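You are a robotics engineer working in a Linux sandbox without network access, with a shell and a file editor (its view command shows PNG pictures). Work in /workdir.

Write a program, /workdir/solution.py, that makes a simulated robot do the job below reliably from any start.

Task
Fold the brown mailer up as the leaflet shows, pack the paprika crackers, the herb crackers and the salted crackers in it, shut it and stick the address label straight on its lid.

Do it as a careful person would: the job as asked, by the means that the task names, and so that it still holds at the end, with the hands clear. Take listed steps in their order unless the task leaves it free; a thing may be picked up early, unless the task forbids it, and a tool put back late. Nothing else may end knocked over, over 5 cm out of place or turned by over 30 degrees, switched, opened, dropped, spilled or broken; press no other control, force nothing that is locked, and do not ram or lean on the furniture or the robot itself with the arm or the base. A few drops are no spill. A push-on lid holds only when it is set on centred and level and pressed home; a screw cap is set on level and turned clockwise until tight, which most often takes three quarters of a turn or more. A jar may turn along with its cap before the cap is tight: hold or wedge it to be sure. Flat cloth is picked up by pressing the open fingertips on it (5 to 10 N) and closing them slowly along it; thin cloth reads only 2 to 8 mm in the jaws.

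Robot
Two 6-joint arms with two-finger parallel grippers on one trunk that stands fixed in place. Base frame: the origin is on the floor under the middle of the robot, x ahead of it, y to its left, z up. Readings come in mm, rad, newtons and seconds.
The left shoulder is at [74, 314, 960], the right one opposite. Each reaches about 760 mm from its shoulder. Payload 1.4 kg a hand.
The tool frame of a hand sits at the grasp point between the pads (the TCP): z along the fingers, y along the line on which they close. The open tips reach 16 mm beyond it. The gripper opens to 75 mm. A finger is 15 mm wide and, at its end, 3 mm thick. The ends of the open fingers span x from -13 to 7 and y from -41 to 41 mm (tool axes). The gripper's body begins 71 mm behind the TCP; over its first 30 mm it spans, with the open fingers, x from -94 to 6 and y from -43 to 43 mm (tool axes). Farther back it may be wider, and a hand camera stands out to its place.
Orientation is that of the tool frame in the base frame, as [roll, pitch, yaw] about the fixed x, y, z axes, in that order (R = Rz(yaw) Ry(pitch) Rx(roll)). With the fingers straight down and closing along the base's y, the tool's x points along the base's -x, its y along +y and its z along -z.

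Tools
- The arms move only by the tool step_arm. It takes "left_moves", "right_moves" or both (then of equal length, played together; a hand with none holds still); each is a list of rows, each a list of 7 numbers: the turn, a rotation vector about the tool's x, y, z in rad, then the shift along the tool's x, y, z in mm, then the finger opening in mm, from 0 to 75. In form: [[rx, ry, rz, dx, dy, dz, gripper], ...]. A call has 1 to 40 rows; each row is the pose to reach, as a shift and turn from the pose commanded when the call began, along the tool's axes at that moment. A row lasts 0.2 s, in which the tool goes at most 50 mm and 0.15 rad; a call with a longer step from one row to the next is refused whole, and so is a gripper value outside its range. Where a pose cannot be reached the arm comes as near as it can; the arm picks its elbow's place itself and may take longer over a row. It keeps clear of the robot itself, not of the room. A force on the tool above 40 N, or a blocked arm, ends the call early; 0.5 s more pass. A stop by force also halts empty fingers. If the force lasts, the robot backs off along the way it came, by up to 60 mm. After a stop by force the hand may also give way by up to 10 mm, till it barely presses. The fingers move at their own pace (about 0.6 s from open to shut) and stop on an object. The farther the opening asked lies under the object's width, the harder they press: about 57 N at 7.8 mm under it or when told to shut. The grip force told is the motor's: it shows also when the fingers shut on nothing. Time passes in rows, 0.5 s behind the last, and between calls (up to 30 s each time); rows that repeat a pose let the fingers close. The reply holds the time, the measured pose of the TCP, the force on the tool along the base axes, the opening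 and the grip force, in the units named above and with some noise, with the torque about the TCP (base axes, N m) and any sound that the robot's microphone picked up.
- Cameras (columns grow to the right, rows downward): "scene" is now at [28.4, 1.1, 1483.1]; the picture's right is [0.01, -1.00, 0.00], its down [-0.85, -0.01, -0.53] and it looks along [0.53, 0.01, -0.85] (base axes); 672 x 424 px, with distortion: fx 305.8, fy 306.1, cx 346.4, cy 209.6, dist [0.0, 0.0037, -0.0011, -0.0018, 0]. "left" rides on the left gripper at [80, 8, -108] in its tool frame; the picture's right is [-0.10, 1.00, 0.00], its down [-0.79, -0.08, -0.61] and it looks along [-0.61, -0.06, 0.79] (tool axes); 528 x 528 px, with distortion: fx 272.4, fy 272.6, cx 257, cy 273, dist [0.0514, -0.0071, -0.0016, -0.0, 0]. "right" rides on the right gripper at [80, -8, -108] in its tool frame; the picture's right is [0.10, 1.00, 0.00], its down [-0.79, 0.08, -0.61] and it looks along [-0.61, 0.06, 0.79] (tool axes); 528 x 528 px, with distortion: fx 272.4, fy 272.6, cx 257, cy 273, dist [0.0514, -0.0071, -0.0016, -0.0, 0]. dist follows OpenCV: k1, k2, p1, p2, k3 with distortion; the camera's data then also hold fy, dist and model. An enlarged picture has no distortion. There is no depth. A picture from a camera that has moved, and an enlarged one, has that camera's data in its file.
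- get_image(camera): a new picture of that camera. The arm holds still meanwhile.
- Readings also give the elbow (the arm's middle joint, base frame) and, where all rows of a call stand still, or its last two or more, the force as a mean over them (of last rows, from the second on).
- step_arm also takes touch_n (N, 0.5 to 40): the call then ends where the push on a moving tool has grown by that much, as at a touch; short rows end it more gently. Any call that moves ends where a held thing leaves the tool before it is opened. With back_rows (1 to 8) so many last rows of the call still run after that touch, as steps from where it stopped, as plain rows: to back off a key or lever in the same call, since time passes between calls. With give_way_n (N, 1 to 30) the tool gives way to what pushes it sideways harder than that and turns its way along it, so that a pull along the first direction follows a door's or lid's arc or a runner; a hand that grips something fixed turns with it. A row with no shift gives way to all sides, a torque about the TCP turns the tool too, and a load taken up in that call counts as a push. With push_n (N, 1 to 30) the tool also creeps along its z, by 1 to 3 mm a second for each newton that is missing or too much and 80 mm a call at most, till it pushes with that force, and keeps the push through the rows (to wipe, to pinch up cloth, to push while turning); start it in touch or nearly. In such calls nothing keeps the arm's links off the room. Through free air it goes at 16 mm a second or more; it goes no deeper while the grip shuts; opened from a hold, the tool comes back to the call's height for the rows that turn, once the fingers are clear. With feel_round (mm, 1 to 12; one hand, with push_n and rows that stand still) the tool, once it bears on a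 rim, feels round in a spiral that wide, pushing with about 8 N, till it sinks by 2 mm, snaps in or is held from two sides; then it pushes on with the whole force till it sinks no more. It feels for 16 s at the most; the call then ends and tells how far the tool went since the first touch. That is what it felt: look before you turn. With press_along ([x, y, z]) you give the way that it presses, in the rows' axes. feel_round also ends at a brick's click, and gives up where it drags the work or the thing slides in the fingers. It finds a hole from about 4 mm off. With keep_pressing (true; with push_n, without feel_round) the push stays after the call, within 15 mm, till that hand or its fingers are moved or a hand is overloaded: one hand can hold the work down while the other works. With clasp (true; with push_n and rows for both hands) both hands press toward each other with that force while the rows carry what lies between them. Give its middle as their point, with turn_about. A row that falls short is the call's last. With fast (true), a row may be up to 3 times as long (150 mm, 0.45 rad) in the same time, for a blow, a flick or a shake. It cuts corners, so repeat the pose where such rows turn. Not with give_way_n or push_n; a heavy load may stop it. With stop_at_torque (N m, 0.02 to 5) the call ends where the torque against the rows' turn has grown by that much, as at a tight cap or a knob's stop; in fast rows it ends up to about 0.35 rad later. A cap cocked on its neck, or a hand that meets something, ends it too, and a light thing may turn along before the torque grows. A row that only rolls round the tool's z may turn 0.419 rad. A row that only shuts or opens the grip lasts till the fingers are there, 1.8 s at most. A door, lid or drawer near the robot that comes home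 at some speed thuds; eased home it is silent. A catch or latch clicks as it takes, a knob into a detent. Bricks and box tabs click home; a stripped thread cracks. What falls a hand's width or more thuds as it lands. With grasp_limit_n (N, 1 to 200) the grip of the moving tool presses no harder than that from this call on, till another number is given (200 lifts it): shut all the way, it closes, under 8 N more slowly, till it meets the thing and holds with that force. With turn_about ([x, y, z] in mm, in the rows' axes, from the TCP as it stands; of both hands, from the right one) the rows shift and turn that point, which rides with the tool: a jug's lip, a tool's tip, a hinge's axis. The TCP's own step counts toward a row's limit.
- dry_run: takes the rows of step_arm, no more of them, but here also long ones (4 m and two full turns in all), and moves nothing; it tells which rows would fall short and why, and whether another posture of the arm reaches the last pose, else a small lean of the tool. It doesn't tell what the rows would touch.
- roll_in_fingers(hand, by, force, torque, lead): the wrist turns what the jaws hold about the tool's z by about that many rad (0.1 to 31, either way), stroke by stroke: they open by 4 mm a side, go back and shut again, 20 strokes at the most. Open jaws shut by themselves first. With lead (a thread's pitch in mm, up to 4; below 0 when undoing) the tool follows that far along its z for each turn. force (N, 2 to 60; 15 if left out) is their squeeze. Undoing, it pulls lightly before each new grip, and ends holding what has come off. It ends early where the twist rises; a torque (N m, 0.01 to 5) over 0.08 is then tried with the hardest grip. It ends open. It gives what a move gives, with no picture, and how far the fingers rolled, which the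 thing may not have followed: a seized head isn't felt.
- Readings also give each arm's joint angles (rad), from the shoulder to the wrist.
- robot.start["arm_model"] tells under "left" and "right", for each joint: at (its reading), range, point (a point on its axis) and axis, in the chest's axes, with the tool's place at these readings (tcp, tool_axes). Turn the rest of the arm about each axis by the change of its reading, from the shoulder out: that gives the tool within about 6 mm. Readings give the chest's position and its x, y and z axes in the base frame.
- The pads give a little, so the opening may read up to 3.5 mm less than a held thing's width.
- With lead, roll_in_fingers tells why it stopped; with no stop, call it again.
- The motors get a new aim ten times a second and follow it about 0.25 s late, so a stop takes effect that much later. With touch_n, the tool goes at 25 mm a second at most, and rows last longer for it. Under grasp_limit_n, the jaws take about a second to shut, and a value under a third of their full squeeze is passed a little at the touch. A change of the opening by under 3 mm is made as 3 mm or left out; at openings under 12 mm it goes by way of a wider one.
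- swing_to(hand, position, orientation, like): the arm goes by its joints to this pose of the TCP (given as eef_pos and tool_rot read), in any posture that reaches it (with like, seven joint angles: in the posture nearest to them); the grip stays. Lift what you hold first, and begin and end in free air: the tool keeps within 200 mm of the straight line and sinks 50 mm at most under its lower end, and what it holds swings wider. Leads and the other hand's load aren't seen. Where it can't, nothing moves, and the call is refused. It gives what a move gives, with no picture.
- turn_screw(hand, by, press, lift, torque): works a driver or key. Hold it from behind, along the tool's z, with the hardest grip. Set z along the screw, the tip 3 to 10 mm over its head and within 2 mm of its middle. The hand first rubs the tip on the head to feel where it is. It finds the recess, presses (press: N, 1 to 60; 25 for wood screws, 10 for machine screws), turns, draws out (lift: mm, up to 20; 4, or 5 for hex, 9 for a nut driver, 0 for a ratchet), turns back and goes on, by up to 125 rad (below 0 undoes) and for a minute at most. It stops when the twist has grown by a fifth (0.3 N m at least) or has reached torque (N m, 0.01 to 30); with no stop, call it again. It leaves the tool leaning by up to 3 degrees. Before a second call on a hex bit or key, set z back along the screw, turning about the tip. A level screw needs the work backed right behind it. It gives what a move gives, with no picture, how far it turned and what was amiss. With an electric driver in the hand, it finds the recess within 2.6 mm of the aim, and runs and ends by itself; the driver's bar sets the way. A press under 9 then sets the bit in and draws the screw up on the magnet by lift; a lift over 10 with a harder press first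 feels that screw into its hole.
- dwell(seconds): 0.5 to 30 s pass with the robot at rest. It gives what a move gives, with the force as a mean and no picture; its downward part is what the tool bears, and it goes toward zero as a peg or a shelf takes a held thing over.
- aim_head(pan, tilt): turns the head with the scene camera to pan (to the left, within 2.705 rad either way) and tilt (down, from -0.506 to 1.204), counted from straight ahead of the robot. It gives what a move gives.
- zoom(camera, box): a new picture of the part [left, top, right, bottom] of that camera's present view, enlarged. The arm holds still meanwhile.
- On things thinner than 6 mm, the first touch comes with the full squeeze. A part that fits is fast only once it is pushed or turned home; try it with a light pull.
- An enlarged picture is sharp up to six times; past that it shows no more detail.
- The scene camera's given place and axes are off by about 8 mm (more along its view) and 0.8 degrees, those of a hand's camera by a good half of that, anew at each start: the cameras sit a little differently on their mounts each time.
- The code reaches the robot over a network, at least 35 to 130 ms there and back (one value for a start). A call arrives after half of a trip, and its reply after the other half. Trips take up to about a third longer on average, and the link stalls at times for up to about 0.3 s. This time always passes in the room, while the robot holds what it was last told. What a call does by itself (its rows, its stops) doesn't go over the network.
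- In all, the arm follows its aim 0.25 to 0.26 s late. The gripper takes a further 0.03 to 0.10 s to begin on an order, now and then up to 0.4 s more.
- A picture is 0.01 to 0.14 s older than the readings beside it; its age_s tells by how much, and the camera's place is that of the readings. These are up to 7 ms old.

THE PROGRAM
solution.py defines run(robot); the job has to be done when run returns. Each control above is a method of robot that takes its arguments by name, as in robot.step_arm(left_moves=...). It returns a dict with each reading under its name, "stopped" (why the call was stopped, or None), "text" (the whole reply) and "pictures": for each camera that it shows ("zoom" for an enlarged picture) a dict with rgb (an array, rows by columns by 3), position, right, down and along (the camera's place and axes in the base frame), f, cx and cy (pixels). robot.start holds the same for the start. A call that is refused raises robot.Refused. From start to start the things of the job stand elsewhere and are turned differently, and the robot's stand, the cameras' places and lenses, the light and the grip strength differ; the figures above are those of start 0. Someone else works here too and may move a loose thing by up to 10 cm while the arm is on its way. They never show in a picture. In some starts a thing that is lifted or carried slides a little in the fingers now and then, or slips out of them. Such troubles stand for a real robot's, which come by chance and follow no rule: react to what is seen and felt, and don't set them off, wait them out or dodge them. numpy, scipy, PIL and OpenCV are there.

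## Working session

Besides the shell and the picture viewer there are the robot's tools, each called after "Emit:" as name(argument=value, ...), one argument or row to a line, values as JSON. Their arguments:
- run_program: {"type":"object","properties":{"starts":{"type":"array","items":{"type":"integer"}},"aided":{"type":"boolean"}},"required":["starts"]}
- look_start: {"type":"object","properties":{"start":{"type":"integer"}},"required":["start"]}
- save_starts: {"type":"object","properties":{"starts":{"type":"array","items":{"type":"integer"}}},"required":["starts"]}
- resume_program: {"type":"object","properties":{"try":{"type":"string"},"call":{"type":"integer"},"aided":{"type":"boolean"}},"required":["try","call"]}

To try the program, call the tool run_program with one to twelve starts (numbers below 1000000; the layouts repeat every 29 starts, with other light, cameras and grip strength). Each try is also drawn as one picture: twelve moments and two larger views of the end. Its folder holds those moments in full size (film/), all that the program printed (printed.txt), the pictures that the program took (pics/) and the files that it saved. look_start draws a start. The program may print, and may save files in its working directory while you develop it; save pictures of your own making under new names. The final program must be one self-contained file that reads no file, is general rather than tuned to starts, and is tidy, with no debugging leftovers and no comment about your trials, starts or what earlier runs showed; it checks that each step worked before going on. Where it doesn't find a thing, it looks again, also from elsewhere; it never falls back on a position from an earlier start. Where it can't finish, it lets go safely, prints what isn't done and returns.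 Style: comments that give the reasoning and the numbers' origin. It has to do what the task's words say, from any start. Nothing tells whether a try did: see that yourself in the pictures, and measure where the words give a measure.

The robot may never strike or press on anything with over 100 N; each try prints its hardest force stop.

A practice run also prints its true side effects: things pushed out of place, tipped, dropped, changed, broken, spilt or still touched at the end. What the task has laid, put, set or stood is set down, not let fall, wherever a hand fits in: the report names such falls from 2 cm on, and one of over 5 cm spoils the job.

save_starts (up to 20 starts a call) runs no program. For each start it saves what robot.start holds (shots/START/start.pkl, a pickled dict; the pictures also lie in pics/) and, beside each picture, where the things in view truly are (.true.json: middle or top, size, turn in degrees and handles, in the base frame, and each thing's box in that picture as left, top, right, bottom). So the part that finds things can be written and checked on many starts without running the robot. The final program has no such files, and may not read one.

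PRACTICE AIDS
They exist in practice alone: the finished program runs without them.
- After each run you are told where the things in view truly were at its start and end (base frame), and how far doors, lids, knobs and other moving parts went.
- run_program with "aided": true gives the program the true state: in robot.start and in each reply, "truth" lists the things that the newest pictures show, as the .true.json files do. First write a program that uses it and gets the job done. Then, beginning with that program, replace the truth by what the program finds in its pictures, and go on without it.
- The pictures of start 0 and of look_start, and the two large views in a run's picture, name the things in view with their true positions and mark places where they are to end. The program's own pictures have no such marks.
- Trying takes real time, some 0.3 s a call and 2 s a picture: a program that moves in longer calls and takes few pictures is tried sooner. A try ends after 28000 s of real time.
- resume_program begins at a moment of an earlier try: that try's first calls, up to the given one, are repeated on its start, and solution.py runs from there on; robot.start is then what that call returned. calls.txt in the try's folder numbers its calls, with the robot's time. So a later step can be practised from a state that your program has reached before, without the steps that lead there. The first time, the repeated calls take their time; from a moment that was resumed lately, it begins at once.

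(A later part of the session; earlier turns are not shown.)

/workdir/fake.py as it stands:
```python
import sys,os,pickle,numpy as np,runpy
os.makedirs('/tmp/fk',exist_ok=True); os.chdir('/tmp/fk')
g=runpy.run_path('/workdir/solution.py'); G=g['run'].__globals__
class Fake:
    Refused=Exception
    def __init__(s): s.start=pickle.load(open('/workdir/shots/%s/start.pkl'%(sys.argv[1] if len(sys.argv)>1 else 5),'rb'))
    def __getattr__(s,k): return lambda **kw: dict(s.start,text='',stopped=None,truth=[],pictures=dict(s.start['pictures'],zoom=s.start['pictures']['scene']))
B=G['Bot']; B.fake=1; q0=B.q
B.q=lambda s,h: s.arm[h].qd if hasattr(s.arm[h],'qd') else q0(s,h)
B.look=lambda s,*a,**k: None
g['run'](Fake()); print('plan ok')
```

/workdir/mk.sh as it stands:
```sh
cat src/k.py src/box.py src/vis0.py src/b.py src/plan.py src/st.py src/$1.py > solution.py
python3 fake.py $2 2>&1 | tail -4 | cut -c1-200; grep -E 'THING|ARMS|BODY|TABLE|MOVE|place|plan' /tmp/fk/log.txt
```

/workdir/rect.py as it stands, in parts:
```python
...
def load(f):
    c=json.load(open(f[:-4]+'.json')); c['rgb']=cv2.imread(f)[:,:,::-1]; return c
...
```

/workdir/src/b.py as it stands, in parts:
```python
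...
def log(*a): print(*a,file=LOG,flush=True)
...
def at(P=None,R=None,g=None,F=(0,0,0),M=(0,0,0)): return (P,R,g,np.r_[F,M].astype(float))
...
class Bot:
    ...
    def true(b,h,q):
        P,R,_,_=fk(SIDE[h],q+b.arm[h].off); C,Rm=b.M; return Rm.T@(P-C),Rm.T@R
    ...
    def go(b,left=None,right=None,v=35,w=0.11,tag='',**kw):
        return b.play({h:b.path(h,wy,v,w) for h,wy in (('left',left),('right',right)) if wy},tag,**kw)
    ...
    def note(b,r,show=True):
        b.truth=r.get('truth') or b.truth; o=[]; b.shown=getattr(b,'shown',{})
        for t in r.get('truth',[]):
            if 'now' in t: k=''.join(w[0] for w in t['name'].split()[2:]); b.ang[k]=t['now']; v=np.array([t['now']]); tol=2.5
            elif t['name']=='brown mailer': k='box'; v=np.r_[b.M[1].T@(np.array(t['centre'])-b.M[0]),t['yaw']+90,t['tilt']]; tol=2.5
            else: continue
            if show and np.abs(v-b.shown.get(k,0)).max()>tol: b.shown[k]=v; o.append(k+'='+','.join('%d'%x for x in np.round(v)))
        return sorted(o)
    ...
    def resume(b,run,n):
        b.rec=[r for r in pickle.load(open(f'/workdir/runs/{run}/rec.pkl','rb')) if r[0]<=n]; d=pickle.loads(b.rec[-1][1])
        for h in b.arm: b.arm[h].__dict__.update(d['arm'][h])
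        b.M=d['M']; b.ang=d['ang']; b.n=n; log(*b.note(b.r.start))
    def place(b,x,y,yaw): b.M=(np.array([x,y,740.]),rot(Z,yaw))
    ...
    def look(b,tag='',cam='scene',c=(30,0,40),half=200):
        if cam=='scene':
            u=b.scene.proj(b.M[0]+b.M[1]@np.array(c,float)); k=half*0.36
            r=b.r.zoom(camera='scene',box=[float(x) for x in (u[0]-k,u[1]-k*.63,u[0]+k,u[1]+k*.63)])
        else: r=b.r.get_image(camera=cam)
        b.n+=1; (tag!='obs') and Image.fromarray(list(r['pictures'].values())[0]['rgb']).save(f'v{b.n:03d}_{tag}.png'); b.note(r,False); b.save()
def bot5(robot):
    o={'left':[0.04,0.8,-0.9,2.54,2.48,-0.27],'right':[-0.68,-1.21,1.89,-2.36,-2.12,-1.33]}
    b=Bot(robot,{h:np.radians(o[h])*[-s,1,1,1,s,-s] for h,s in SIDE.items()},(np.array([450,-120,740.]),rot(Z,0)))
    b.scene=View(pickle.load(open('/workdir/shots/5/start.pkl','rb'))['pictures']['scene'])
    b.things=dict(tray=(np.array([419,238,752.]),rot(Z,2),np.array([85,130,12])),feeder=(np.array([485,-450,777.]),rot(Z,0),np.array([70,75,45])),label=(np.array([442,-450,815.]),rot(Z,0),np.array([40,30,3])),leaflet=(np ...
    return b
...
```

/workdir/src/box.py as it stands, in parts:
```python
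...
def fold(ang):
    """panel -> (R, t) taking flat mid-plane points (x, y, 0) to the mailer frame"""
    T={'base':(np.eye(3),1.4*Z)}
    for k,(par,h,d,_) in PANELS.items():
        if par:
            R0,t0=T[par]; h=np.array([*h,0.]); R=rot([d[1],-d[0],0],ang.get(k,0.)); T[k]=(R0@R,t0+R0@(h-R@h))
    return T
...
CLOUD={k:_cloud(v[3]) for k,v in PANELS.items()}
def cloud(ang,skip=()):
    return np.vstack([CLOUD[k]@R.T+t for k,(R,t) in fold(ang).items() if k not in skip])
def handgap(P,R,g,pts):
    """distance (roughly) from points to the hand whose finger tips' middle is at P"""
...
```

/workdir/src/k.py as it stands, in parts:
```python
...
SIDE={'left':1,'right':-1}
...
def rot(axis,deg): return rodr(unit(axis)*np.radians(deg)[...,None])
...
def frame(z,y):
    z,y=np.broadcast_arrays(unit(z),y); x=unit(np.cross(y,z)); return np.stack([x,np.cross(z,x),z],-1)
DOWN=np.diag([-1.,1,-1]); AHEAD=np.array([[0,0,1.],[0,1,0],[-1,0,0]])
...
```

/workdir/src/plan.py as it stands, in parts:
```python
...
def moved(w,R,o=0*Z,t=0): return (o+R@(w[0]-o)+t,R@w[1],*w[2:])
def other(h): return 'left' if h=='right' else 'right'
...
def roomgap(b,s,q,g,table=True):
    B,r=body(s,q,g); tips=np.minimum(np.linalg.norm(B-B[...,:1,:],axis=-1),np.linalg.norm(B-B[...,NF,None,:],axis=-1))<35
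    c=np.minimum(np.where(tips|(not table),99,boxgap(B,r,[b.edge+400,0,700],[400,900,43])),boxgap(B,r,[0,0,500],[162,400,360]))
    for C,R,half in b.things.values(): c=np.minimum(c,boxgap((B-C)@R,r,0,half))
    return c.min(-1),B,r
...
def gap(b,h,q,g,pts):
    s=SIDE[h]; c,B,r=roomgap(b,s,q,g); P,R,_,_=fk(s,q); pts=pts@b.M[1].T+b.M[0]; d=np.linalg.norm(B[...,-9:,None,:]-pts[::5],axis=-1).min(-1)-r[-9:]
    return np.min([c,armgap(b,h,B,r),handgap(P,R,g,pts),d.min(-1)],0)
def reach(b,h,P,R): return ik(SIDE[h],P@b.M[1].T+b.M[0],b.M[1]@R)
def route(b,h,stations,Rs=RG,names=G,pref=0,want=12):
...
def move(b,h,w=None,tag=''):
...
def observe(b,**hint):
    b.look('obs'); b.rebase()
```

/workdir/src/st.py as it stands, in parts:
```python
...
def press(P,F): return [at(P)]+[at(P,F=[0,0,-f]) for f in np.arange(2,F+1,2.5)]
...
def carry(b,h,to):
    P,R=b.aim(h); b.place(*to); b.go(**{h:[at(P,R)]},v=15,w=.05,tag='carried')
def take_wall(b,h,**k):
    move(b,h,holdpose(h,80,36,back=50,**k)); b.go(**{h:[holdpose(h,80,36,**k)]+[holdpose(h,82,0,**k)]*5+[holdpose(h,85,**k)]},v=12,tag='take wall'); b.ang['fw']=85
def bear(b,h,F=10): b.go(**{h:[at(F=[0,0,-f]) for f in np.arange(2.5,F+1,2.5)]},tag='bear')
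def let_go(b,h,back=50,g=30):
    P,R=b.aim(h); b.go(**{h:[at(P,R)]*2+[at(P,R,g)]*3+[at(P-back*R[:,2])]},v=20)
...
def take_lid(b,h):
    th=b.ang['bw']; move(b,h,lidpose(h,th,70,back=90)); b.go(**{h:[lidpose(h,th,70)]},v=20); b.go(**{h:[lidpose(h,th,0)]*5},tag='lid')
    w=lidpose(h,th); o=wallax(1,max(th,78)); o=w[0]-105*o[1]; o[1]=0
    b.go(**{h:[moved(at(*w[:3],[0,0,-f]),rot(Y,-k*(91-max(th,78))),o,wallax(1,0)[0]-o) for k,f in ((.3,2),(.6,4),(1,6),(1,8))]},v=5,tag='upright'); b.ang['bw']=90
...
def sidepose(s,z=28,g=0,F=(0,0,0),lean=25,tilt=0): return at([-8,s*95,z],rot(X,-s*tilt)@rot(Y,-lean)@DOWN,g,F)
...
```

View /workdir/pics/a.png

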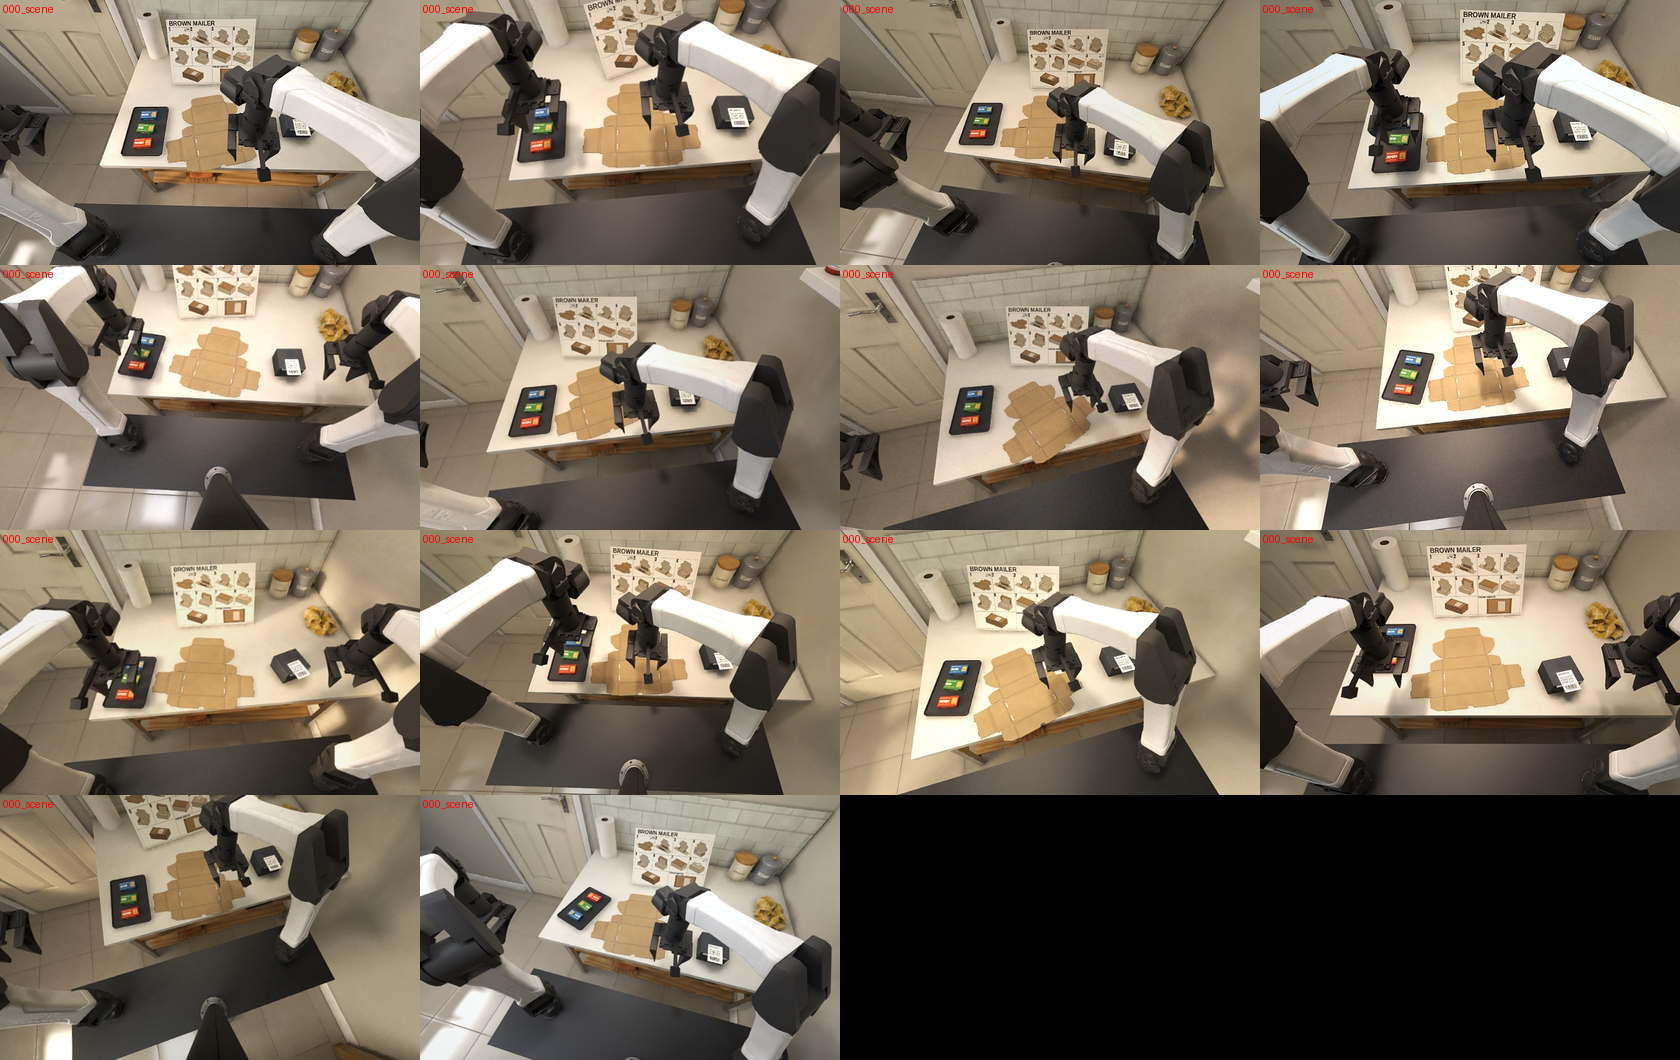

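```bash
cd /workdir && cat >> src/st.py <<'E'
def find(b,name):
    t=[t for t in b.truth if t['name'].startswith(name)][0]; return b.M[1].T@(np.array(t['centre'])-b.M[0]),b.M[1].T@rot(Z,t['yaw'])
def top(b,h):
    s=SIDE[h]; R=rot(Y,-10)@rot(Z,s*45)@DOWN; P=lambda z:[0,s*93,z]
    b.go(**{h:[at(P(80),R,0),at(P(68),R,0)]}); b.go(**{h:press(P(59),17)+[at(F=[0,0,-17])]},v=3,tag='press'); b.go(**{h:[at(P(62))]*2+[at(P(100))]},v=15,tag='off')
def pack(b,name,y):
    h='left'; move(b,h); r=b.r.get_image(camera='scene'); b.n+=1; b.note(r); c,Rc=find(b,name); best=[]; G=rot(Y,-35)@DOWN; off=np.array([5,0,-2.])
    for k in (0,180):
        Rk=Rc@rot(Z,k); q,sl=reach(b,h,c+Rk@off,Rk@G); best.append((min(sl*200,gap(b,h,q,60,cloud(b.ang)) if 0 else handgap(c+Rk@off,Rk@G,60,cloud(b.ang)),roomgap(b,1,q,60)[0]+30,40)+Rk[0,0],k))
    Rk=Rc@rot(Z,max(best)[1]); P=c+Rk@off; R=Rk@G; log('pack',name,best)
    move(b,h,at(P+50*Z,R,62)); b.go(left=[at(P+12*Z),at(P)],v=15); b.go(left=[at(g=0)]*3,grasp_limit_n=12,tag='grip'); b.go(left=[at(P+90*Z)],tag='lift')
    T=rot(X,np.sign(y)*7); P=np.array([4,y,11.8+2.5*abs(np.sign(y))])+T@off; R=T@G
    move(b,h,at(P+[-25,0,85],R)); b.go(left=[at(P+15*Z)],v=20); b.go(left=[at(P),at(F=[0,0,-1])],v=5,tag='set')
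    b.go(left=[at(g=47)]*3+[at(P+60*Z-15*X),at(P+95*Z-40*X)],v=20,tag='left it')
def sweep(b,h,name,p,moment,r,top=160,near=(0,40,30)):
    s=SIDE[h]; ang=dict(b.ang)
    def tip(be,off=4.5):
        R,t=fold({**ang,name:be})[name]; return R@[*p,-off]+t
    def pts(be):
        A={**ang,name:be}; R,t=fold(A)[name]; return np.vstack([cloud(A,skip=(name,)),(CLOUD[name]+[0,0,10])@R.T+t])
    BE=[0,15,40,65,90,115,135,150,top,130,100]; near=np.array(near)*[1,s,1]
    st=[(tip(0,22)+near,0,pts(0)),(tip(0,20),0,pts(0))]+[(tip(be),0,pts(be)) for be in BE]+[(tip(88,18),0,pts(80)),(tip(88,18)+near-20*X,0,pts(80))]
    K=[0,0,0,1,1,1,1,1,1,1,1.2,.4,0,0,0]; N=[fold({**ang,name:be})[name][0][:,2] for be in [0,0]+BE+[0,0]]
    W=[at(x[0],R,0,k*n*moment/r) for x,R,k,n in zip(st,route(b,h,st),K,N)]
    move(b,h,W[0]); b.go(**{h:W[1:2]},v=15); b.go(**{h:W[2:7]},v=12,tag='90'); b.go(**{h:W[7:11]+W[10:11]},v=12,tag='top'); b.go(**{h:W[11:]},v=20,tag='away'); b.ang[name]=80
def lidframe(phi,tau):
    p,t=np.radians([phi,tau]); u=np.array([-np.cos(p),0,np.sin(p)]); n=np.array([np.sin(p),0,np.cos(p)])
    return np.array([56.5,0,59.4])+109.2*u,u,n,u*np.cos(t)-n*np.sin(t),u*np.sin(t)+n*np.cos(t)
def shut(b,h,var=1,y=0):
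    o=other(h)
    def one(phi,t,a=14,gap=0,f=1.8):
        K,u,n,_,_=lidframe(phi,80); R=rot(Y,-t)@rot(Z,var*90)@DOWN; m=rot(Y,-t)@X
        return at(K-a*u+(1.4+gap)*n-37.5*m+y*Y,R,75,-f*n-.5*f*Z)
    def V(phi,tau,a=18,c=28,f=1.8):
        K,u,n,d,m=lidframe(phi,tau); A=K-a*u+1.4*n; B=K+c*d+1.4*m; j=A-B; t=np.degrees(np.arctan2(j[2],j[0]))
        return at((A+B)/2+y*Y,rot(Y,-t)@rot(Z,var*90)@DOWN,np.linalg.norm(j),-f*n-.5*f*Z)
    move(b,h,moved(one(90,20,gap=22,f=0),np.eye(3),t=45*Z)); b.go(**{h:[one(90,20,gap=18,f=0),one(90,20,f=0)]},v=15)
    b.go(**{h:[one(p,t,a) for p,t,a in ((80,20,14),(68,22,16),(56,25,18))]},v=12,tag='56'); b.look('56',cam=h)
    let_go(b,o,70); move(b,o)
    b.go(**{h:[one(46,25,18),V(44,90),V(42,105),V(38,114)]},v=8,tag='V'); b.look('V')
    b.go(**{h:[V(32,114),V(26,113),V(20,110)]},v=6,tag='in'); b.look('in')
    b.go(**{h:[one(20,30,18,f=3),one(10,25,18,f=4),one(0,25,18,f=6),one(0,25,18,f=10)]},v=6,tag='shut'); b.look('shut')
    b.go(**{h:[one(0,25,18,f=0),one(0,25,18,gap=70,f=0)]},v=10,tag='off'); b.look('off')
E
cat > src/e22.py <<'E'
def label(robot):
    b=bot5(robot); b.place(450,-120,0); h='right'; move(b,h); move(b,'left'); b.note(b.r.get_image(camera='scene')); b.n+=1
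    c,Rc=find(b,'address'); Rc=Rc@rot(Z,90); R=Rc@rot(Y,30)@frame(X,Z); P=c+Rc@[-25,0,0]; del b.things['label']; b.things['feeder']=(np.array([492,-450,777.]),rot(Z,0),np.array([60,60,37]))
    def see(tag,c):
        b.look(tag,c=c,half=90); log('  ',[(t['centre'],t['yaw'],t['tilt'],t['foot_top_z']) for t in b.truth if 'label' in t['name']])
    see('a',c); move(b,h,at(P-50*R[:,2],R,30)); b.go(right=[at(P)],v=10,tag='in'); see('in',c); b.look('in',cam=h)
    b.go(right=[at(g=0)]*4,tag='grip'); see('grip',c); b.look('grip',cam=h)
    b.go(right=[at(P+[-3,0,12]),at(P+[-5,0,30])],v=5,tag='peel'); see('peel',c); b.look('peel',cam=h)
    b.go(right=[at(P+[-5,0,90])],v=15,tag='up'); see('up',c+[0,0,70]); b.look('up',cam=h)
    R=rot(Y,30)@frame(X,Z); Q=np.array([140,-20,3.]); move(b,h,at(Q+[5,0,70],R)); b.look('over',cam=h); see('over',Q+[25,0,40])
    b.go(right=[at(Q+[8,0,36])],v=8,tag='36'); see('36',Q+[25,0,0])
    b.go(right=[at(Q+[4,0,20]),at(Q+[1,0,6])],v=4,tag='6'); see('6',Q+[25,0,0]); b.look('6',cam=h)
    RL=rot(X,-40)@rot(Y,-20)@DOWN; T=Q+[42,10,0]
    move(b,'left',at(T+[0,20,50],RL,0)); b.go(left=[at(T+10*Z)],v=15); b.go(left=press(T,10),v=3,tag='press'); b.look('press',cam=h)
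    b.go(right=[at(g=8)]*3,tag='open'); b.look('open',cam=h); b.go(right=[at(Q+[-10,0,8])],v=4,tag='-10'); b.look('m10',cam=h); b.go(right=[at(Q+[-35,0,12])],v=5,tag='-35'); b.look('m35',cam=h)
    b.go(left=[at(T),at(T+[0,20,60])],v=10); b.look('end',cam=h); move(b,'left'); move(b,h); see('end',Q+[25,0,0])
def run(robot):
    if robot.start['time']<100 and not os.environ.get('A'): return label(robot)
    b=bot5(robot); b.resume('063_start5',182); P=lambda z: np.array([-5,-94,z])
    b.go(right=[at(P(14))]*3,left=[at(F=[0,0,-5])],v=3,tag='rest'); b.go(right=[at(g=14)]*2+[at(g=36)]*2+[at(P(85))],tag='open'); top(b,'right'); move(b,'right')
    b.go(left=[at(F=[0,0,0])]+[at(g=36)]*3+[sidepose(1,90,36)]); b.ang.update(fw=88,bw=88,low=90,row=90,lwt=90,rwt=90,liw=90,riw=90,lfe=90,lbe=90,rfe=90,rbe=90); move(b,'left'); observe(b)
    for name,y in (('salted',0),('herb',-49),('paprika',49)): pack(b,name,y)
    move(b,'left'); observe(b); b.look('packed',half=130); b.go(left=[at(g=20)],grasp_limit_n=200)
    take_lid(b,'right'); observe(b)
    sweep(b,'left','tf',(260,25),170,36,near=(0,10,45)); sweep(b,'left','llw',(178,121),105,35,top=165)
    take_wall(b,'left',y=66,lean=48); let_go(b,'right',80,60); bear(b,'left'); move(b,'right'); observe(b)
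    sweep(b,'right','rlw',(178,-121),105,35,top=170); observe(b); b.look('wings',half=150)
    shut(b,'right',var=1); move(b,'right'); observe(b); log(b.ang)
import os
E
bash mk.sh e22; A=1 python3 fake.py | tail -3; grep -E 'THING|ARMS|BODY|TABLE|MOVE|NEAR|route|pack' /tmp/fk/log.txt | cut -c1-230
```

```text
  File "/workdir/solution.py", line 476, in find
    t=[t for t in b.truth if t['name'].startswith(name)][0]; return b.M[1].T@(np.array(t['centre'])-b.M[0]),b.M[1].T@rot(Z,t['yaw'])
      ~~~~~~~~~~~~~~~~~~~~~~~~~~~~~~~~~~~~~~~~~~~~~~~~~~^^^
IndexError: list index out of range
183 rest L e0,0,0 F0,0,1 g75.0 R e0,0,0 F0,0,0 g75.0 | THING tray 8@0/6 NEAR l:lfe -4@0 NEAR l:low -0@0 NEAR l:lwt -4@0 NEAR l:liw -4@0 NEAR r:base 6@0 NEAR r:rfe 2@0 NEAR r:rbe 2@0 NEAR r:row -1@0 NEAR r:rwt -0@0 NEAR r:riw 1@0
184 open R e0,0,0 F0,0,0 g75.0 | NEAR r:rfe 6@0 NEAR r:rbe 6@0 NEAR r:row 3@0 NEAR r:rwt 3@0 NEAR r:riw 4@0
185  R e0,0,0 F0,0,0 g75.0 | NEAR r:tf -0@3 NEAR r:rlw 1@8
186 press R e0,0,0 F0,0,0 g75.0 | NEAR r:row 0@2 NEAR r:rwt -1@2 NEAR r:riw -1@2 NEAR r:rlw -3@1
187 off R e0,0,0 F0,0,0 g75.0 | NEAR r:row 1@0 NEAR r:rwt -1@0 NEAR r:riw -1@0 NEAR r:rlw -3@2
189  L e0,0,0 F0,0,1 g75.0 | THING tray 8@0/6 NEAR l:lfe -4@0 NEAR l:low -0@0 NEAR l:lwt -4@0 NEAR l:liw -4@0Traceback (most recent call last):
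  File "/workdir/fake.py", line 11, in <module>
    g['run'](Fake()); print('plan ok')
    ~~~~~~~~^^^^^^^^
  File "/workdir/solution.py", line 539, in run
    for name,y in (('salted',0),('herb',-49),('paprika',49)): pack(b,name,y)
                                                              ~~~~^^^^^^^^^^
  File "/workdir/solution.py", line 481, in pack
    h='left'; move(b,h); r=b.r.get_image(camera='scene'); b.n+=1; b.note(r); c,Rc=find(b,name); best=[]; G=rot(Y,-35)@DOWN; off=np.array([5,0,-2.])
                                                                                  ~~~~^^^^^^^^
  File "/workdir/solution.py", line 476, in find
    t=[t for t in b.truth if t['name'].startswith(name)][0]; return b.M[1].T@(np.array(t['centre'])-b.M[0]),b.M[1].T@rot(Z,t['yaw'])
      ~~~~~~~~~~~~~~~~~~~~~~~~~~~~~~~~~~~~~~~~~~~~~~~~~~^^^
IndexError: list index out of range
```

```bash
cd /workdir && python3 - <<'E'
s=open('fake.py').read()
s=s.replace("truth=[],","truth=TR,").replace("class Fake:","import json,glob\nTR=[t for t in json.load(open(glob.glob('/workdir/shots/5/pics/*scene*.true.json')[0])) if 'mailer' not in t['name']]\nclass Fake:")
open('fake.py','w').write(s)
s=open('src/st.py').read()
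s=s.replace("R=rot(Y,-10)@rot(Z,s*45)@DOWN; P=lambda z:[0,s*93,z]","R=rot(Y,-15)@rot(Z,s*45)@DOWN; P=lambda z:[-10,s*93,z]")
open('src/st.py','w').write(s)
E
bash mk.sh e22; A=1 python3 fake.py | tail -3; grep -E 'THING|ARMS|BODY|TABLE|MOVE|NEAR|route|pack' /tmp/fk/log.txt | sed 's/[LR] e0,0,0 F0,0,[01] g75.0//g' | tail -n +3 | cut -c1-230
```

```text
  File "/workdir/fake.py", line 5, in <module>
    TR=[t for t in json.load(open(glob.glob('/workdir/shots/5/pics/*scene*.true.json')[0])) if 'mailer' not in t['name']]
                                                                                                               ~^^^^^^^^
TypeError: string indices must be integers, not 'str'Traceback (most recent call last):
  File "/workdir/fake.py", line 5, in <module>
    TR=[t for t in json.load(open(glob.glob('/workdir/shots/5/pics/*scene*.true.json')[0])) if 'mailer' not in t['name']]
                                                                                                               ~^^^^^^^^
TypeError: string indices must be integers, not 'str'
```

```bash
cd /workdir && sed -i "s/true.json')\[0\])) if/true.json')[0]))['things'] if/" fake.py; bash mk.sh e22; A=1 python3 fake.py | tail -3; grep -E 'THING|ARMS|BODY|TABLE|MOVE|NEAR|route|pack' /tmp/fk/log.txt | sed 's/[LR] e0,0,0 F0,0,[01] g75.0//g' | tail -n +3 | cut -c1-230
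```

```text
  File "/workdir/solution.py", line 147, in solve
    if sl<0.01: raise RuntimeError(f'unreachable {h} {P} {np.degrees(q)}')
                ^^^^^^^^^^^^^^^^^^^^^^^^^^^^^^^^^^^^^^^^^^^^^^^^^^^^^^^^^^
RuntimeError: unreachable left [182.  10.  53.] [-27.8  86.6 -76.2  40.6 -22.  -43. ]
plan ok
185   | NEAR r:tf 5@3 NEAR r:rwt 5@8 NEAR r:riw 5@8
186 press  | NEAR r:row 0@3 NEAR r:rwt -1@3 NEAR r:riw -1@3
187 off  | NEAR r:row 1@0 NEAR r:rwt -1@0 NEAR r:riw -1@0
189   | THING tray 8@0/6 NEAR l:lfe -4@0 NEAR l:low -0@0 NEAR l:lwt -4@0 NEAR l:liw -4@0
pack salted [(np.float64(-152.85792621477174), 0), (np.float64(-8.573509415666884), 180)]
MOVE left  gap -8
193   | NEAR l:llw -8@7
194   | THING tray -10@3/4 NEAR l:llw -9@2
195 grip  | THING tray -10@0/3 NEAR l:llw -8@0
196 lift  | NEAR l:llw 2@0
199 set  | NEAR l:base 5@2
200 left it  | NEAR l:base 5@0
pack herb [(np.float64(-195.84663715448755), 0), (np.float64(21.441458618106253), 180)]
204   | THING tray -10@3/4
205 grip  | THING tray -10@0/3
210 left it  | NEAR l:base 5@0 NEAR l:rwt 5@0 NEAR l:riw 5@0
pack paprika [(np.float64(-207.84005912423245), 0), (np.float64(21.43400476974746), 180)]
214   | THING tray -10@3/4
215 grip  | THING tray -10@0/3
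220 left it  | NEAR l:base 5@0 NEAR l:lwt 5@0 NEAR l:liw 5@0
225 lid  | NEAR r:l -1@0 NEAR r:rlw -1@0
226 upright  | NEAR r:l -2@1 NEAR r:rlw -6@2
route 30 80/45/80:33 80/45/80:24 80/45/80:9 80/35/80:11 80/20/60:11 120/20/60:11 120/20/60:12 140/20/60:13 160/20/60:12 -180/35/60:12 -180/45/60:11 -180/45/60:13 -180/45/60:12 -180/45/60:16 -180/45/60:48
229 90  | NEAR l:tf -4@6
230 top  | NEAR l:tf -0@3
route 95 80/55/80:30 80/55/80:23 80/55/80:9 80/55/100:10 80/55/100:9 80/55/80:10 100/55/80:10 120/55/80:10 120/55/80:10 120/55/80:9 120/55/80:5 120/55/80:10 120/55/80:9 120/55/80:14 120/55/80:42
234 90  | NEAR l:llw -3@3
235 top  | NEAR l:l 6@6 NEAR l:llw 1@6
238 take wall  | NEAR l:fw -5@5 NEAR l:lfe -5@5 NEAR l:low -4@3 NEAR l:lwt -4@10 NEAR l:liw -3@10
239   | NEAR r:l -1@0 NEAR r:rlw -2@0
240 bear  | NEAR l:fw -0@0 NEAR l:lfe -5@0 NEAR l:low -3@0 NEAR l:lwt -4@0 NEAR l:liw -3@0
route 174 -80/55/-80:30 -80/55/-80:23 -80/55/-80:9 -80/55/-80:9 -80/55/-80:11 -80/55/-80:10 -80/55/-80:9 -80/55/-80:11 -100/55/-80:12 -100/55/-80:10 -100/55/-80:0 -100/55/-80:12 -100/55/-80:9 -100/55/-80:13 -100/55/-80:41
244 90  | NEAR r:rlw -3@2
245 top  | NEAR r:l 0@7 NEAR r:rlw -12@7
246 away  | NEAR r:rlw -1@0
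MOVE right  gap 4
247   | NEAR r:tf 1@27
248   | NEAR r:l -1@5 NEAR r:tf -1@5
249 56  | ARMS 4@5/6 NEAR r:l 3@0 NEAR r:tf -3@4
250   | ARMS 0@6/10 NEAR l:fw -0@0 NEAR l:lfe -5@0 NEAR l:low -3@0 NEAR l:lwt -4@3 NEAR l:liw -4@3
```

```bash
cd /workdir && python3 - <<'E'
s=open('src/st.py').read()
i=s.index("    move(b,h,moved(one(90,20")
s=s[:i]+'''    move(b,h,moved(one(90,40,gap=15,f=0),np.eye(3),t=45*Z)); b.go(**{h:[one(90,40,gap=15,f=0),one(90,40,f=0)]},v=15)
    b.go(**{h:[one(p,t,a) for p,t,a in ((80,38,14),(68,30,14))]},v=10,tag='68'); b.look('68',half=150)
    b.go(**{h:[one(p,t,a) for p,t,a in ((56,22,18),(46,12,25))]},v=10,tag='46'); b.look('46',cam=h)
    b.go(**{h:[V(44,85),V(42,105),V(38,114)]},v=8,tag='V'); b.look('V',cam=h)
    b.go(**{h:[V(32,114),V(26,113),V(20,110)]},v=6,tag='in'); b.look('in',cam=h)
    b.go(**{h:[one(20,25,28,f=3),one(10,22,25,f=4),one(0,22,22,f=6),one(0,22,22,f=9)]},v=6,tag='shut'); b.look('shut',cam=h)
    b.go(**{h:[one(0,22,22,f=0),one(0,22,22,gap=70,f=0)]},v=10,tag='off'); b.look('off',half=150)
'''
s=s.replace("return at(K-a*u+(1.4+gap)*n-37.5*m+y*Y,R,75,-f*n-.5*f*Z)","return at(K-a*u+(1.4+gap+a*np.tan(np.radians(max(0,t+phi-90))))*n-37.5*m+y*Y,R,75,-f*n-min(f,2)*1.8*np.sin(np.radians(phi))*u)")
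s=s.replace("def V(phi,tau,a=18,c=28,f=1.8)","def V(phi,tau,a=30,c=28,f=2.2)")
open('src/st.py','w').write(s)
s=open('src/e22.py').read()
s=s.replace("Q=np.array([140,-20,3.])","Q=np.array([-5,-20,3.])")
s=s.replace("b.go(left=[at(F=[0,0,0])]+[at(g=36)]*3","b.go(left=[at(F=[0,0,0])]); carry(b,'left',(372,-55,-3)); b.go(left=[at(g=36)]*3")
s=s.replace("take_wall(b,'left',y=66,lean=48)","take_wall(b,'left',y=30,lean=25,hh=36)")
s=s.replace("observe(b); b.look('wings',half=150)","let_go(b,'left',70); move(b,'left'); observe(b); b.look('wings',half=150)")
open('src/e22.py','w').write(s)
E
bash mk.sh e22; A=1 python3 fake.py | tail -3; grep -E 'THING|ARMS|BODY|TABLE|MOVE|NEAR|pack' /tmp/fk/log.txt | sed 's/[LR] e0,0,0 F0,0,[01] g75.0//g' | tail -n +6 | cut -c1-200
```

```text
plan ok
13  L e0,0,0 F0,0,1 g75.0 | ARMS 8@2/3
14 press L e0,0,0 F0,0,1 g75.0 | ARMS 6@3/8 NEAR l:base -0@3
15 open R e0,0,0 F0,0,0 g75.0 | ARMS 6@0/3 NEAR r:base 1@0
16 -10 R e0,0,0 F0,0,0 g75.0 | ARMS 10@0/3 NEAR r:base 4@0
plan ok
189   | THING tray 8@0/1 NEAR l:lfe -4@0 NEAR l:low -0@0 NEAR l:lwt -4@0 NEAR l:liw -4@0
190 carried  | NEAR l:lfe -4@3 NEAR l:low -0@3 NEAR l:lwt -4@3 NEAR l:liw -4@3
pack salted [(np.float64(-152.85367238814501), 0), (np.float64(21.431726686847824), 180)]
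196   | THING tray -10@3/4
197 grip  | THING tray -10@0/3
201 set  | NEAR l:base 5@2
202 left it  | NEAR l:base 5@0
pack herb [(np.float64(-195.84602798150664), 0), (np.float64(21.440849445125462), 180)]
206   | THING tray -10@3/4
207 grip  | THING tray -10@0/3
212 left it  | NEAR l:base 5@0 NEAR l:rwt 5@0 NEAR l:riw 5@0
pack paprika [(np.float64(-207.83520131318625), 0), (np.float64(21.42914695870139), 180)]
216   | THING tray -10@3/4
217 grip  | THING tray -10@0/3
222 left it  | NEAR l:base 5@0 NEAR l:lwt 5@0 NEAR l:liw 5@0
227 lid  | NEAR r:l -1@0 NEAR r:rlw -1@0
228 upright  | NEAR r:l -2@1 NEAR r:rlw -6@2
231 90  | NEAR l:tf -4@6
232 top  | NEAR l:tf -0@3
236 90  | NEAR l:llw -3@5
237 top  | NEAR l:l 3@8 NEAR l:tf 5@8 NEAR l:llw -10@8
238 away  | NEAR l:llw -2@0
240 take wall  | NEAR l:fw -3@10
241   | NEAR r:l -1@0 NEAR r:rlw -2@0
242 bear  | NEAR l:fw -0@0
246 90  | NEAR r:rlw -3@2
247 top  | NEAR r:l 4@8 NEAR r:tf 6@8 NEAR r:rlw -1@7
248 away  | NEAR r:l 5@0 NEAR r:rlw -5@3
249   | NEAR l:fw -0@0
MOVE right  gap -4
251   | NEAR r:tf -3@29
252   | NEAR r:l 3@4 NEAR r:tf 3@4
253 68  | NEAR r:l -2@0 NEAR r:tf -3@1
254 46  | NEAR r:tf -4@1
255 V  | NEAR r:tf -9@1
```

```bash
cd /workdir && sed -i 's/moved(one(90,40,gap=15,f=0),np.eye(3),t=45\*Z)/moved(one(90,40,gap=5,f=0),np.eye(3),t=65*Z)/; s/b.go(\*\*{h:\[one(90,40,gap=15,f=0),one(90,40,f=0)\]},v=15)/b.go(**{h:[one(90,40,gap=8,f=0),one(90,40,f=0)]},v=15)/' src/st.py && sed -i 's/T=Q+\[42,10,0\]/T=Q+[46,14,0]/; s/RL=rot(X,-40)@rot(Y,-20)@DOWN/RL=rot(X,-50)@rot(Y,-5)@rot(Z,-90)@DOWN/' src/e22.py && bash mk.sh e22;  A=1 python3 fake.py | tail -1; grep -E 'MOVE' /tmp/fk/log.txt
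```

```text
plan ok
plan ok
MOVE right  gap 8
```

Emit:
resume_program(
  try="063_start5",
  call=182,
  aided=true,
)

```text
start 5: the program ran to its end; ended at 555 s after 91 calls; force stops 0; side effects: none; picture: runs/064_start5/film.png
truly, at the start (base frame, mm): brown mailer middle [450.0, -120.0, 741.0], turned -90.0 degrees; paprika crackers middle [415.0, 313.0, 753.0], turned -174.0 degrees; brown mailer inside top [454.0, -120.0, 743.0], turned -90.0 degrees; herb crackers middle [419.0, 238.0, 753.0], turned 179.0 degrees; salted crackers middle [422.0, 163.0, 753.0], turned -175.0 degrees; address label middle [442.0, -450.0, 815.0], turned -90.0 degrees; brown mailer right front ear middle [366.0, -240.0, 741.0], turned to -0.0 degrees (shut 90.0, open 0.0); brown mailer front wall middle [365.0, -120.0, 741.0], turned to 0.0 degrees (shut 90.0, open 0.0); brown mailer right outer wall middle [450.0, -248.0, 741.0], turned to -0.0 degrees (shut 90.0, open 0.0); brown mailer right wall top middle [450.0, -280.0, 741.0], turned to 0.0 degrees (shut 90.0, open 0.0); brown mailer right inner wall middle [450.0, -312.0, 741.0], turned to 0.0 degrees (shut 90.0, open 0.0); brown mailer left front ear middle [366.0, 0.0, 741.0], turned to -0.0 degrees (shut 90.0, open 0.0); brown mailer right back ear middle [534.0, -240.0, 741.0], turned to 0.0 degrees (shut 90.0, open 0.0); brown mailer back wall middle [536.0, -120.0, 741.0], turned to -0.0 degrees (shut 90.0, open 0.0); brown mailer left outer wall middle [450.0, 8.0, 741.0], turned to -0.0 degrees (shut 90.0, open 0.0); brown mailer left wall top middle [450.0, 40.0, 741.0], turned to 0.0 degrees (shut 90.0, open 0.0)
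truly, at the end (base frame, mm): brown mailer middle [360.0, -46.0, 742.0], turned -89.0 degrees; paprika crackers middle [367.0, 12.0, 752.0], turned 177.0 degrees; brown mailer inside top [364.0, -46.0, 743.0], turned -89.0 degrees; herb crackers middle [364.0, -95.0, 752.0], turned 178.0 degrees; salted crackers middle [367.0, -46.0, 752.0], turned 179.0 degrees; address label middle [442.0, -450.0, 815.0], turned -90.0 degrees; brown mailer right lid wing middle [377.0, -154.0, 839.0], turned to -9.7 degrees (shut 90.0, open 0.0); brown mailer right wall top middle [361.0, -141.0, 799.0], turned to 95.0 degrees (shut 90.0, open 0.0); brown mailer tuck flap middle [314.0, -46.0, 888.0], turned to -1.8 degrees (shut 90.0, open 0.0); order tray middle [419.0, 238.0, 746.0], turned -178.0 degrees; brown mailer right front ear middle [329.0, -141.0, 769.0], turned to 89.5 degrees (shut 90.0, open 0.0); brown mailer left lid wing middle [375.0, 62.0, 839.0], turned to -9.7 degrees (shut 90.0, open 0.0); brown mailer right outer wall middle [361.0, -144.0, 771.0], turned to 89.6 degrees (shut 90.0, open 0.0); brown mailer right inner wall middle [361.0, -138.0, 770.0], turned to 85.4 degrees (shut 90.0, open 0.0); brown mailer right back ear middle [392.0, -141.0, 769.0], turned to 89.5 degrees (shut 90.0, open 0.0); label feeder middle [485.0, -450.0, 777.0], turned -90.0 degrees
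truly, parts that move: brown mailer right front ear turns from 90 (shut) to 0 (open) degrees: -0 at the start, -0 to 90 on the way, 89.5 at the end; brown mailer front wall turns from 90 (shut) to 0 (open) degrees: 0 at the start, 0 to 91.3 on the way, 89.6 at the end; brown mailer right outer wall turns from 90 (shut) to 0 (open) degrees: -0 at the start, -0 to 90.4 on the way, 89.6 at the end; brown mailer right wall top turns from 90 (shut) to 0 (open) degrees: 0 at the start, 0 to 99 on the way, 95 at the end; brown mailer right inner wall turns from 90 (shut) to 0 (open) degrees: 0 at the start, 0 to 108 on the way, 85.4 at the end; brown mailer left front ear turns from 90 (shut) to 0 (open) degrees: -0 at the start, -0 to 98.6 on the way, 89.5 at the end; brown mailer right back ear turns from 90 (shut) to 0 (open) degrees: 0 at the start, 0 to 90 on the way, 89.5 at the end; brown mailer back wall turns from 90 (shut) to 0 (open) degrees: -0 at the start, -0 to 91.3 on the way, 90.6 at the end
```

Emit:
run_program(
  starts=[5],
  aided=true,
)

```text
start 5: the program ran to its end; ended at 49 s after 40 calls; force stops 0; side effects: none; picture: runs/065_start5/film.png
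truly, at the start (base frame, mm): brown mailer middle [450.0, -120.0, 741.0], turned -90.0 degrees; paprika crackers middle [415.0, 313.0, 753.0], turned -174.0 degrees; brown mailer inside top [454.0, -120.0, 743.0], turned -90.0 degrees; herb crackers middle [419.0, 238.0, 753.0], turned 179.0 degrees; salted crackers middle [422.0, 163.0, 753.0], turned -175.0 degrees; address label middle [442.0, -450.0, 815.0], turned -90.0 degrees; brown mailer right front ear middle [366.0, -240.0, 741.0], turned to -0.0 degrees (shut 90.0, open 0.0); brown mailer front wall middle [365.0, -120.0, 741.0], turned to 0.0 degrees (shut 90.0, open 0.0); brown mailer right outer wall middle [450.0, -248.0, 741.0], turned to -0.0 degrees (shut 90.0, open 0.0); brown mailer right wall top middle [450.0, -280.0, 741.0], turned to 0.0 degrees (shut 90.0, open 0.0); brown mailer right inner wall middle [450.0, -312.0, 741.0], turned to 0.0 degrees (shut 90.0, open 0.0); brown mailer left front ear middle [366.0, 0.0, 741.0], turned to -0.0 degrees (shut 90.0, open 0.0); brown mailer right back ear middle [534.0, -240.0, 741.0], turned to 0.0 degrees (shut 90.0, open 0.0); brown mailer back wall middle [536.0, -120.0, 741.0], turned to -0.0 degrees (shut 90.0, open 0.0); brown mailer left outer wall middle [450.0, 8.0, 741.0], turned to -0.0 degrees (shut 90.0, open 0.0); brown mailer left wall top middle [450.0, 40.0, 741.0], turned to 0.0 degrees (shut 90.0, open 0.0)
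truly, at the end (base frame, mm): brown mailer middle [454.0, -119.0, 741.0], turned -91.0 degrees; paprika crackers middle [415.0, 313.0, 753.0], turned -174.0 degrees; brown mailer inside top [458.0, -119.0, 743.0], turned -91.0 degrees; herb crackers middle [419.0, 238.0, 753.0], turned 179.0 degrees; salted crackers middle [422.0, 163.0, 753.0], turned -175.0 degrees; address label middle [475.0, -132.0, 744.0], turned -90.0 degrees; brown mailer right front ear middle [369.0, -238.0, 742.0], turned to 0.0 degrees (shut 90.0, open 0.0); order tray middle [419.0, 238.0, 746.0], turned -177.0 degrees; brown mailer right inner wall middle [452.0, -310.0, 742.0], turned to -0.0 degrees (shut 90.0, open 0.0); brown mailer right wall top middle [453.0, -278.0, 742.0], turned to -0.0 degrees (shut 90.0, open 0.0); brown mailer right outer wall middle [453.0, -246.0, 742.0], turned to 0.0 degrees (shut 90.0, open 0.0); label feeder middle [485.0, -450.0, 777.0], turned -90.0 degrees; brown mailer front wall middle [369.0, -118.0, 742.0], turned to 0.0 degrees (shut 90.0, open 0.0); brown mailer right back ear middle [537.0, -239.0, 742.0], turned to 0.0 degrees (shut 90.0, open 0.0); brown mailer left inner wall middle [456.0, 73.0, 742.0], turned to -0.0 degrees (shut 90.0, open 0.0); brown mailer left front ear middle [371.0, 2.0, 742.0], turned to 0.5 degrees (shut 90.0, open 0.0)
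truly, parts that move: brown mailer right front ear turns from 90 (shut) to 0 (open) degrees: -0 at the start, -0 to -0 on the way, 0 at the end; brown mailer front wall turns from 90 (shut) to 0 (open) degrees: 0 at the start, 0 to 0 on the way, 0 at the end; brown mailer right outer wall turns from 90 (shut) to 0 (open) degrees: -0 at the start, -0 to -0 on the way, 0 at the end; brown mailer right wall top turns from 90 (shut) to 0 (open) degrees: 0 at the start, 0 to 0 on the way, -0 at the end; brown mailer right inner wall turns from 90 (shut) to 0 (open) degrees: 0 at the start, 0 to 0 on the way, -0 at the end; brown mailer left front ear turns from 90 (shut) to 0 (open) degrees: -0 at the start, -0 to 0.5 on the way, 0.5 at the end; brown mailer right back ear turns from 90 (shut) to 0 (open) degrees: 0 at the start, 0 to 0 on the way, 0 at the end; brown mailer back wall turns from 90 (shut) to 0 (open) degrees: -0 at the start, -0 to -0 on the way, -0 at the end
```

```bash
cd /workdir && for d in $(ls -d runs/* | tail -2); do echo $d; ls -l --time-style=full-iso $d/solution.py $d/log.txt | cut -c30-; grep -v ^route $d/log.txt | cut -c1-200; tail -3 $d/printed.txt; done
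```

```text
runs/064_start5
2 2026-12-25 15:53:48.892878299 +0000 runs/064_start5/log.txt
9 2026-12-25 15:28:03.261158836 +0000 runs/064_start5/solution.py
box=0,4,1,0,0 fw=89 lbe=90 lfe=90 liw=86 low=90 lwt=94 rbe=90 rfe=90 riw=99 row=90 rwt=81
183 rest L e0,2,1 F0,-1,3 g8.7 R e3,1,1 F0,0,-1 g9.1 | THING tray 8@0/6
184 open R e2,0,0 F0,0,0 g36.1 |
186 press R e-4,-2,0 F-1,-2,20 g0.0 | riw=86 rwt=94
187 off R e-1,1,0 F0,-1,-1 g0.0 |
189  L e1,2,2 F0,1,0 g8.7 | THING tray 8@0/1
190 carried L e1,-1,4 F-1,2,0 g8.7 |
193 rebase [372. -53.] -2.0
pack salted [(np.float64(-177.32721234414055), 0), (np.float64(21.440849445125234), 180)]
197  L e0,-3,2 F0,1,-1 g61.8 | THING tray -10@3/4
198 grip L e0,-2,1 F0,0,1 g41.3 | THING tray -10@0/3
199 lift L e1,-3,4 F0,-1,-1 g41.3 |
202 set L e0,0,2 F-1,1,4 g41.3 |
203 left it L e1,-1,5 F1,-2,0 g47.3 |
pack herb [(np.float64(-198.29637916519184), 0), (np.float64(21.441458618106253), 180)]
207  L e1,-3,2 F1,0,1 g62.3 | THING tray -10@3/4
208 grip L e1,-3,2 F0,0,1 g41.3 | THING tray -10@0/3
209 lift L e-1,-1,3 F0,-1,-1 g41.3 |
212 set L e1,1,2 F-1,1,3 g41.2 |
213 left it L e2,-1,4 F1,-1,-1 g47.2 |
pack paprika [(np.float64(-210.26820375398287), 0), (np.float64(21.434004769747688), 180)]
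217  L e2,-3,1 F1,0,1 g62.1 | THING tray -10@3/4
218 grip L e2,-2,0 F0,1,0 g41.3 | THING tray -10@0/3
219 lift L e3,-3,1 F0,0,-1 g41.3 |
222 set L e-1,2,1 F0,0,0 g41.3 |
223 left it L e2,-2,5 F0,-1,0 g47.5 |
225 rebase [373. -53.] -2.0
230 lid R e-3,-1,-4 F1,-1,1 g2.3 |
231 upright R e-2,-1,-6 F0,0,6 g2.3 |
232 rebase [371. -53.] -3.0
235 90 L e19,0,15 F2,0,5 g0.0 | box=-4,-2,1,0,0 l=4 tf=19
236 top L e48,10,68 F0,4,8 g0.0 | tf=13
237 away L e2,3,6 F0,1,-2 g0.0 |
240 90 L e16,2,7 F5,3,1 g0.0 | box=-9,-3,1,2,0 rlw=4
241 top L e32,7,25 F0,3,1 g0.0 | l=1 llw=6
242 away L e1,-2,4 F2,-1,0 g0.0 | box=-10,3,2,0,0
244 take wall L e-7,2,1 F-2,3,1 g2.6 | box=-6,4,2,-2,0
246 bear L e-6,3,0 F0,2,10 g2.6 | box=-3,2,3,-3,1
248 rebase [368. -51.] -3.0
251 90 R e11,3,10 F1,-2,0 g0.0 | box=0,0,6,-3,5 l=14 rlw=9
252 top R e36,-26,16 F0,-7,2 g0.0 | box=7,9,2,1,0 l=6 rlw=4
253 away R e-1,1,-1 F0,1,-2 g0.0 | box=5,5,5,-2,3
256 rebase [373. -47.] -2.0
260 68 R e-2,1,-7 F1,-1,1 g75.0 | box=-21,-1,1,-2,0 l=14
262 46 R e16,3,15 F-2,-3,8 g75.0 | box=-27,1,1,-3,0 tf=5
264 V R e7,3,25 F-1,-1,12 g34.6 | l=20 tf=-2
266 in R e9,5,18 F-2,-1,9 g34.8 | box=-4,4,1,-3,0 l=54 llw=0 rlw=-1 tf=-19
268 shut R e8,7,0 F1,1,7 g75.0 | box=0,4,1,-3,0 l=88 tf=-2
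270 off R e1,-2,1 F0,0,-1 g74.8 | box=-13,1,2,1,0 l=48 llw=-10 rlw=-10
MOVE right  gap 5
273 rebase [360. -46.] 1.0
{'fw': 89.6, 'bw': 90.6, 'riw': 85.4, 'rfe': 89.5, 'rwt': 95.0, 'row': 89.6, 'rlw': -9.7, 'rbe': 89.5, 'l': 48.2, 'tf': -1.8, 'lfe': 89.5, 'low': 89.5, 'lwt': 95.0, 'lbe': 89.5, 'liw': 85.4, 'llw': -9
runs/065_start5
7 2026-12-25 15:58:55.217335960 +0000 runs/065_start5/log.txt
9 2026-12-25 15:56:01.655156184 +0000 runs/065_start5/solution.py
   [([442.0, -450.0, 815.0], -90.0, 0, [814.0, 816.0]), ([485.0, -450.0, 777.0], -90.0, 0, [740.0, 815.0])]
6 in R e-1,0,-1 F-2,0,1 g29.5 |
   [([442.0, -450.0, 815.0], -90.0, 0, [814.0, 816.0]), ([485.0, -450.0, 777.0], -90.0, 0, [740.0, 815.0])]
9 grip R e1,-1,5 F-3,-2,3 g0.3 |
   [([443.0, -450.0, 822.0], -90.0, 0, [815.0, 828.0]), ([485.0, -450.0, 777.0], -90.0, 0, [740.0, 815.0])]
12 peel R e-2,2,-1 F0,0,-1 g0.3 |
   [([433.0, -446.0, 834.0], -90.0, 27, [815.0, 852.0]), ([485.0, -450.0, 777.0], -90.0, 0, [740.0, 815.0])]
15 up R e0,0,2 F0,0,-1 g0.3 |
   [([432.0, -449.0, 895.0], -90.0, 34, [873.0, 918.0]), ([485.0, -450.0, 777.0], -90.0, 0, [740.0, 815.0])]
   [([468.0, -133.0, 792.0], -90.0, 35, [769.0, 815.0])]
21 36 R e-1,0,-2 F0,0,1 g0.3 |
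   [([474.0, -131.0, 762.0], -90.0, 42, [743.0, 781.0])]
23 6 R e4,2,5 F0,0,2 g0.3 | box=4,1,1,-1,0
   [([477.0, -132.0, 750.0], -90.0, 0, [743.0, 757.0])]
28 press L e2,-1,0 F-1,0,10 g0.0 |
30 open R e4,2,4 F1,-1,0 g8.5 |
32 -10 R e1,-1,3 F0,-1,-2 g8.5 |
34 -35 R e-2,-1,-1 F0,1,-1 g8.5 |
   [([475.0, -132.0, 744.0], -90.0, 0, [743.0, 745.0]), ([485.0, -450.0, 777.0], -90.0, 0, [740.0, 815.0])]
```

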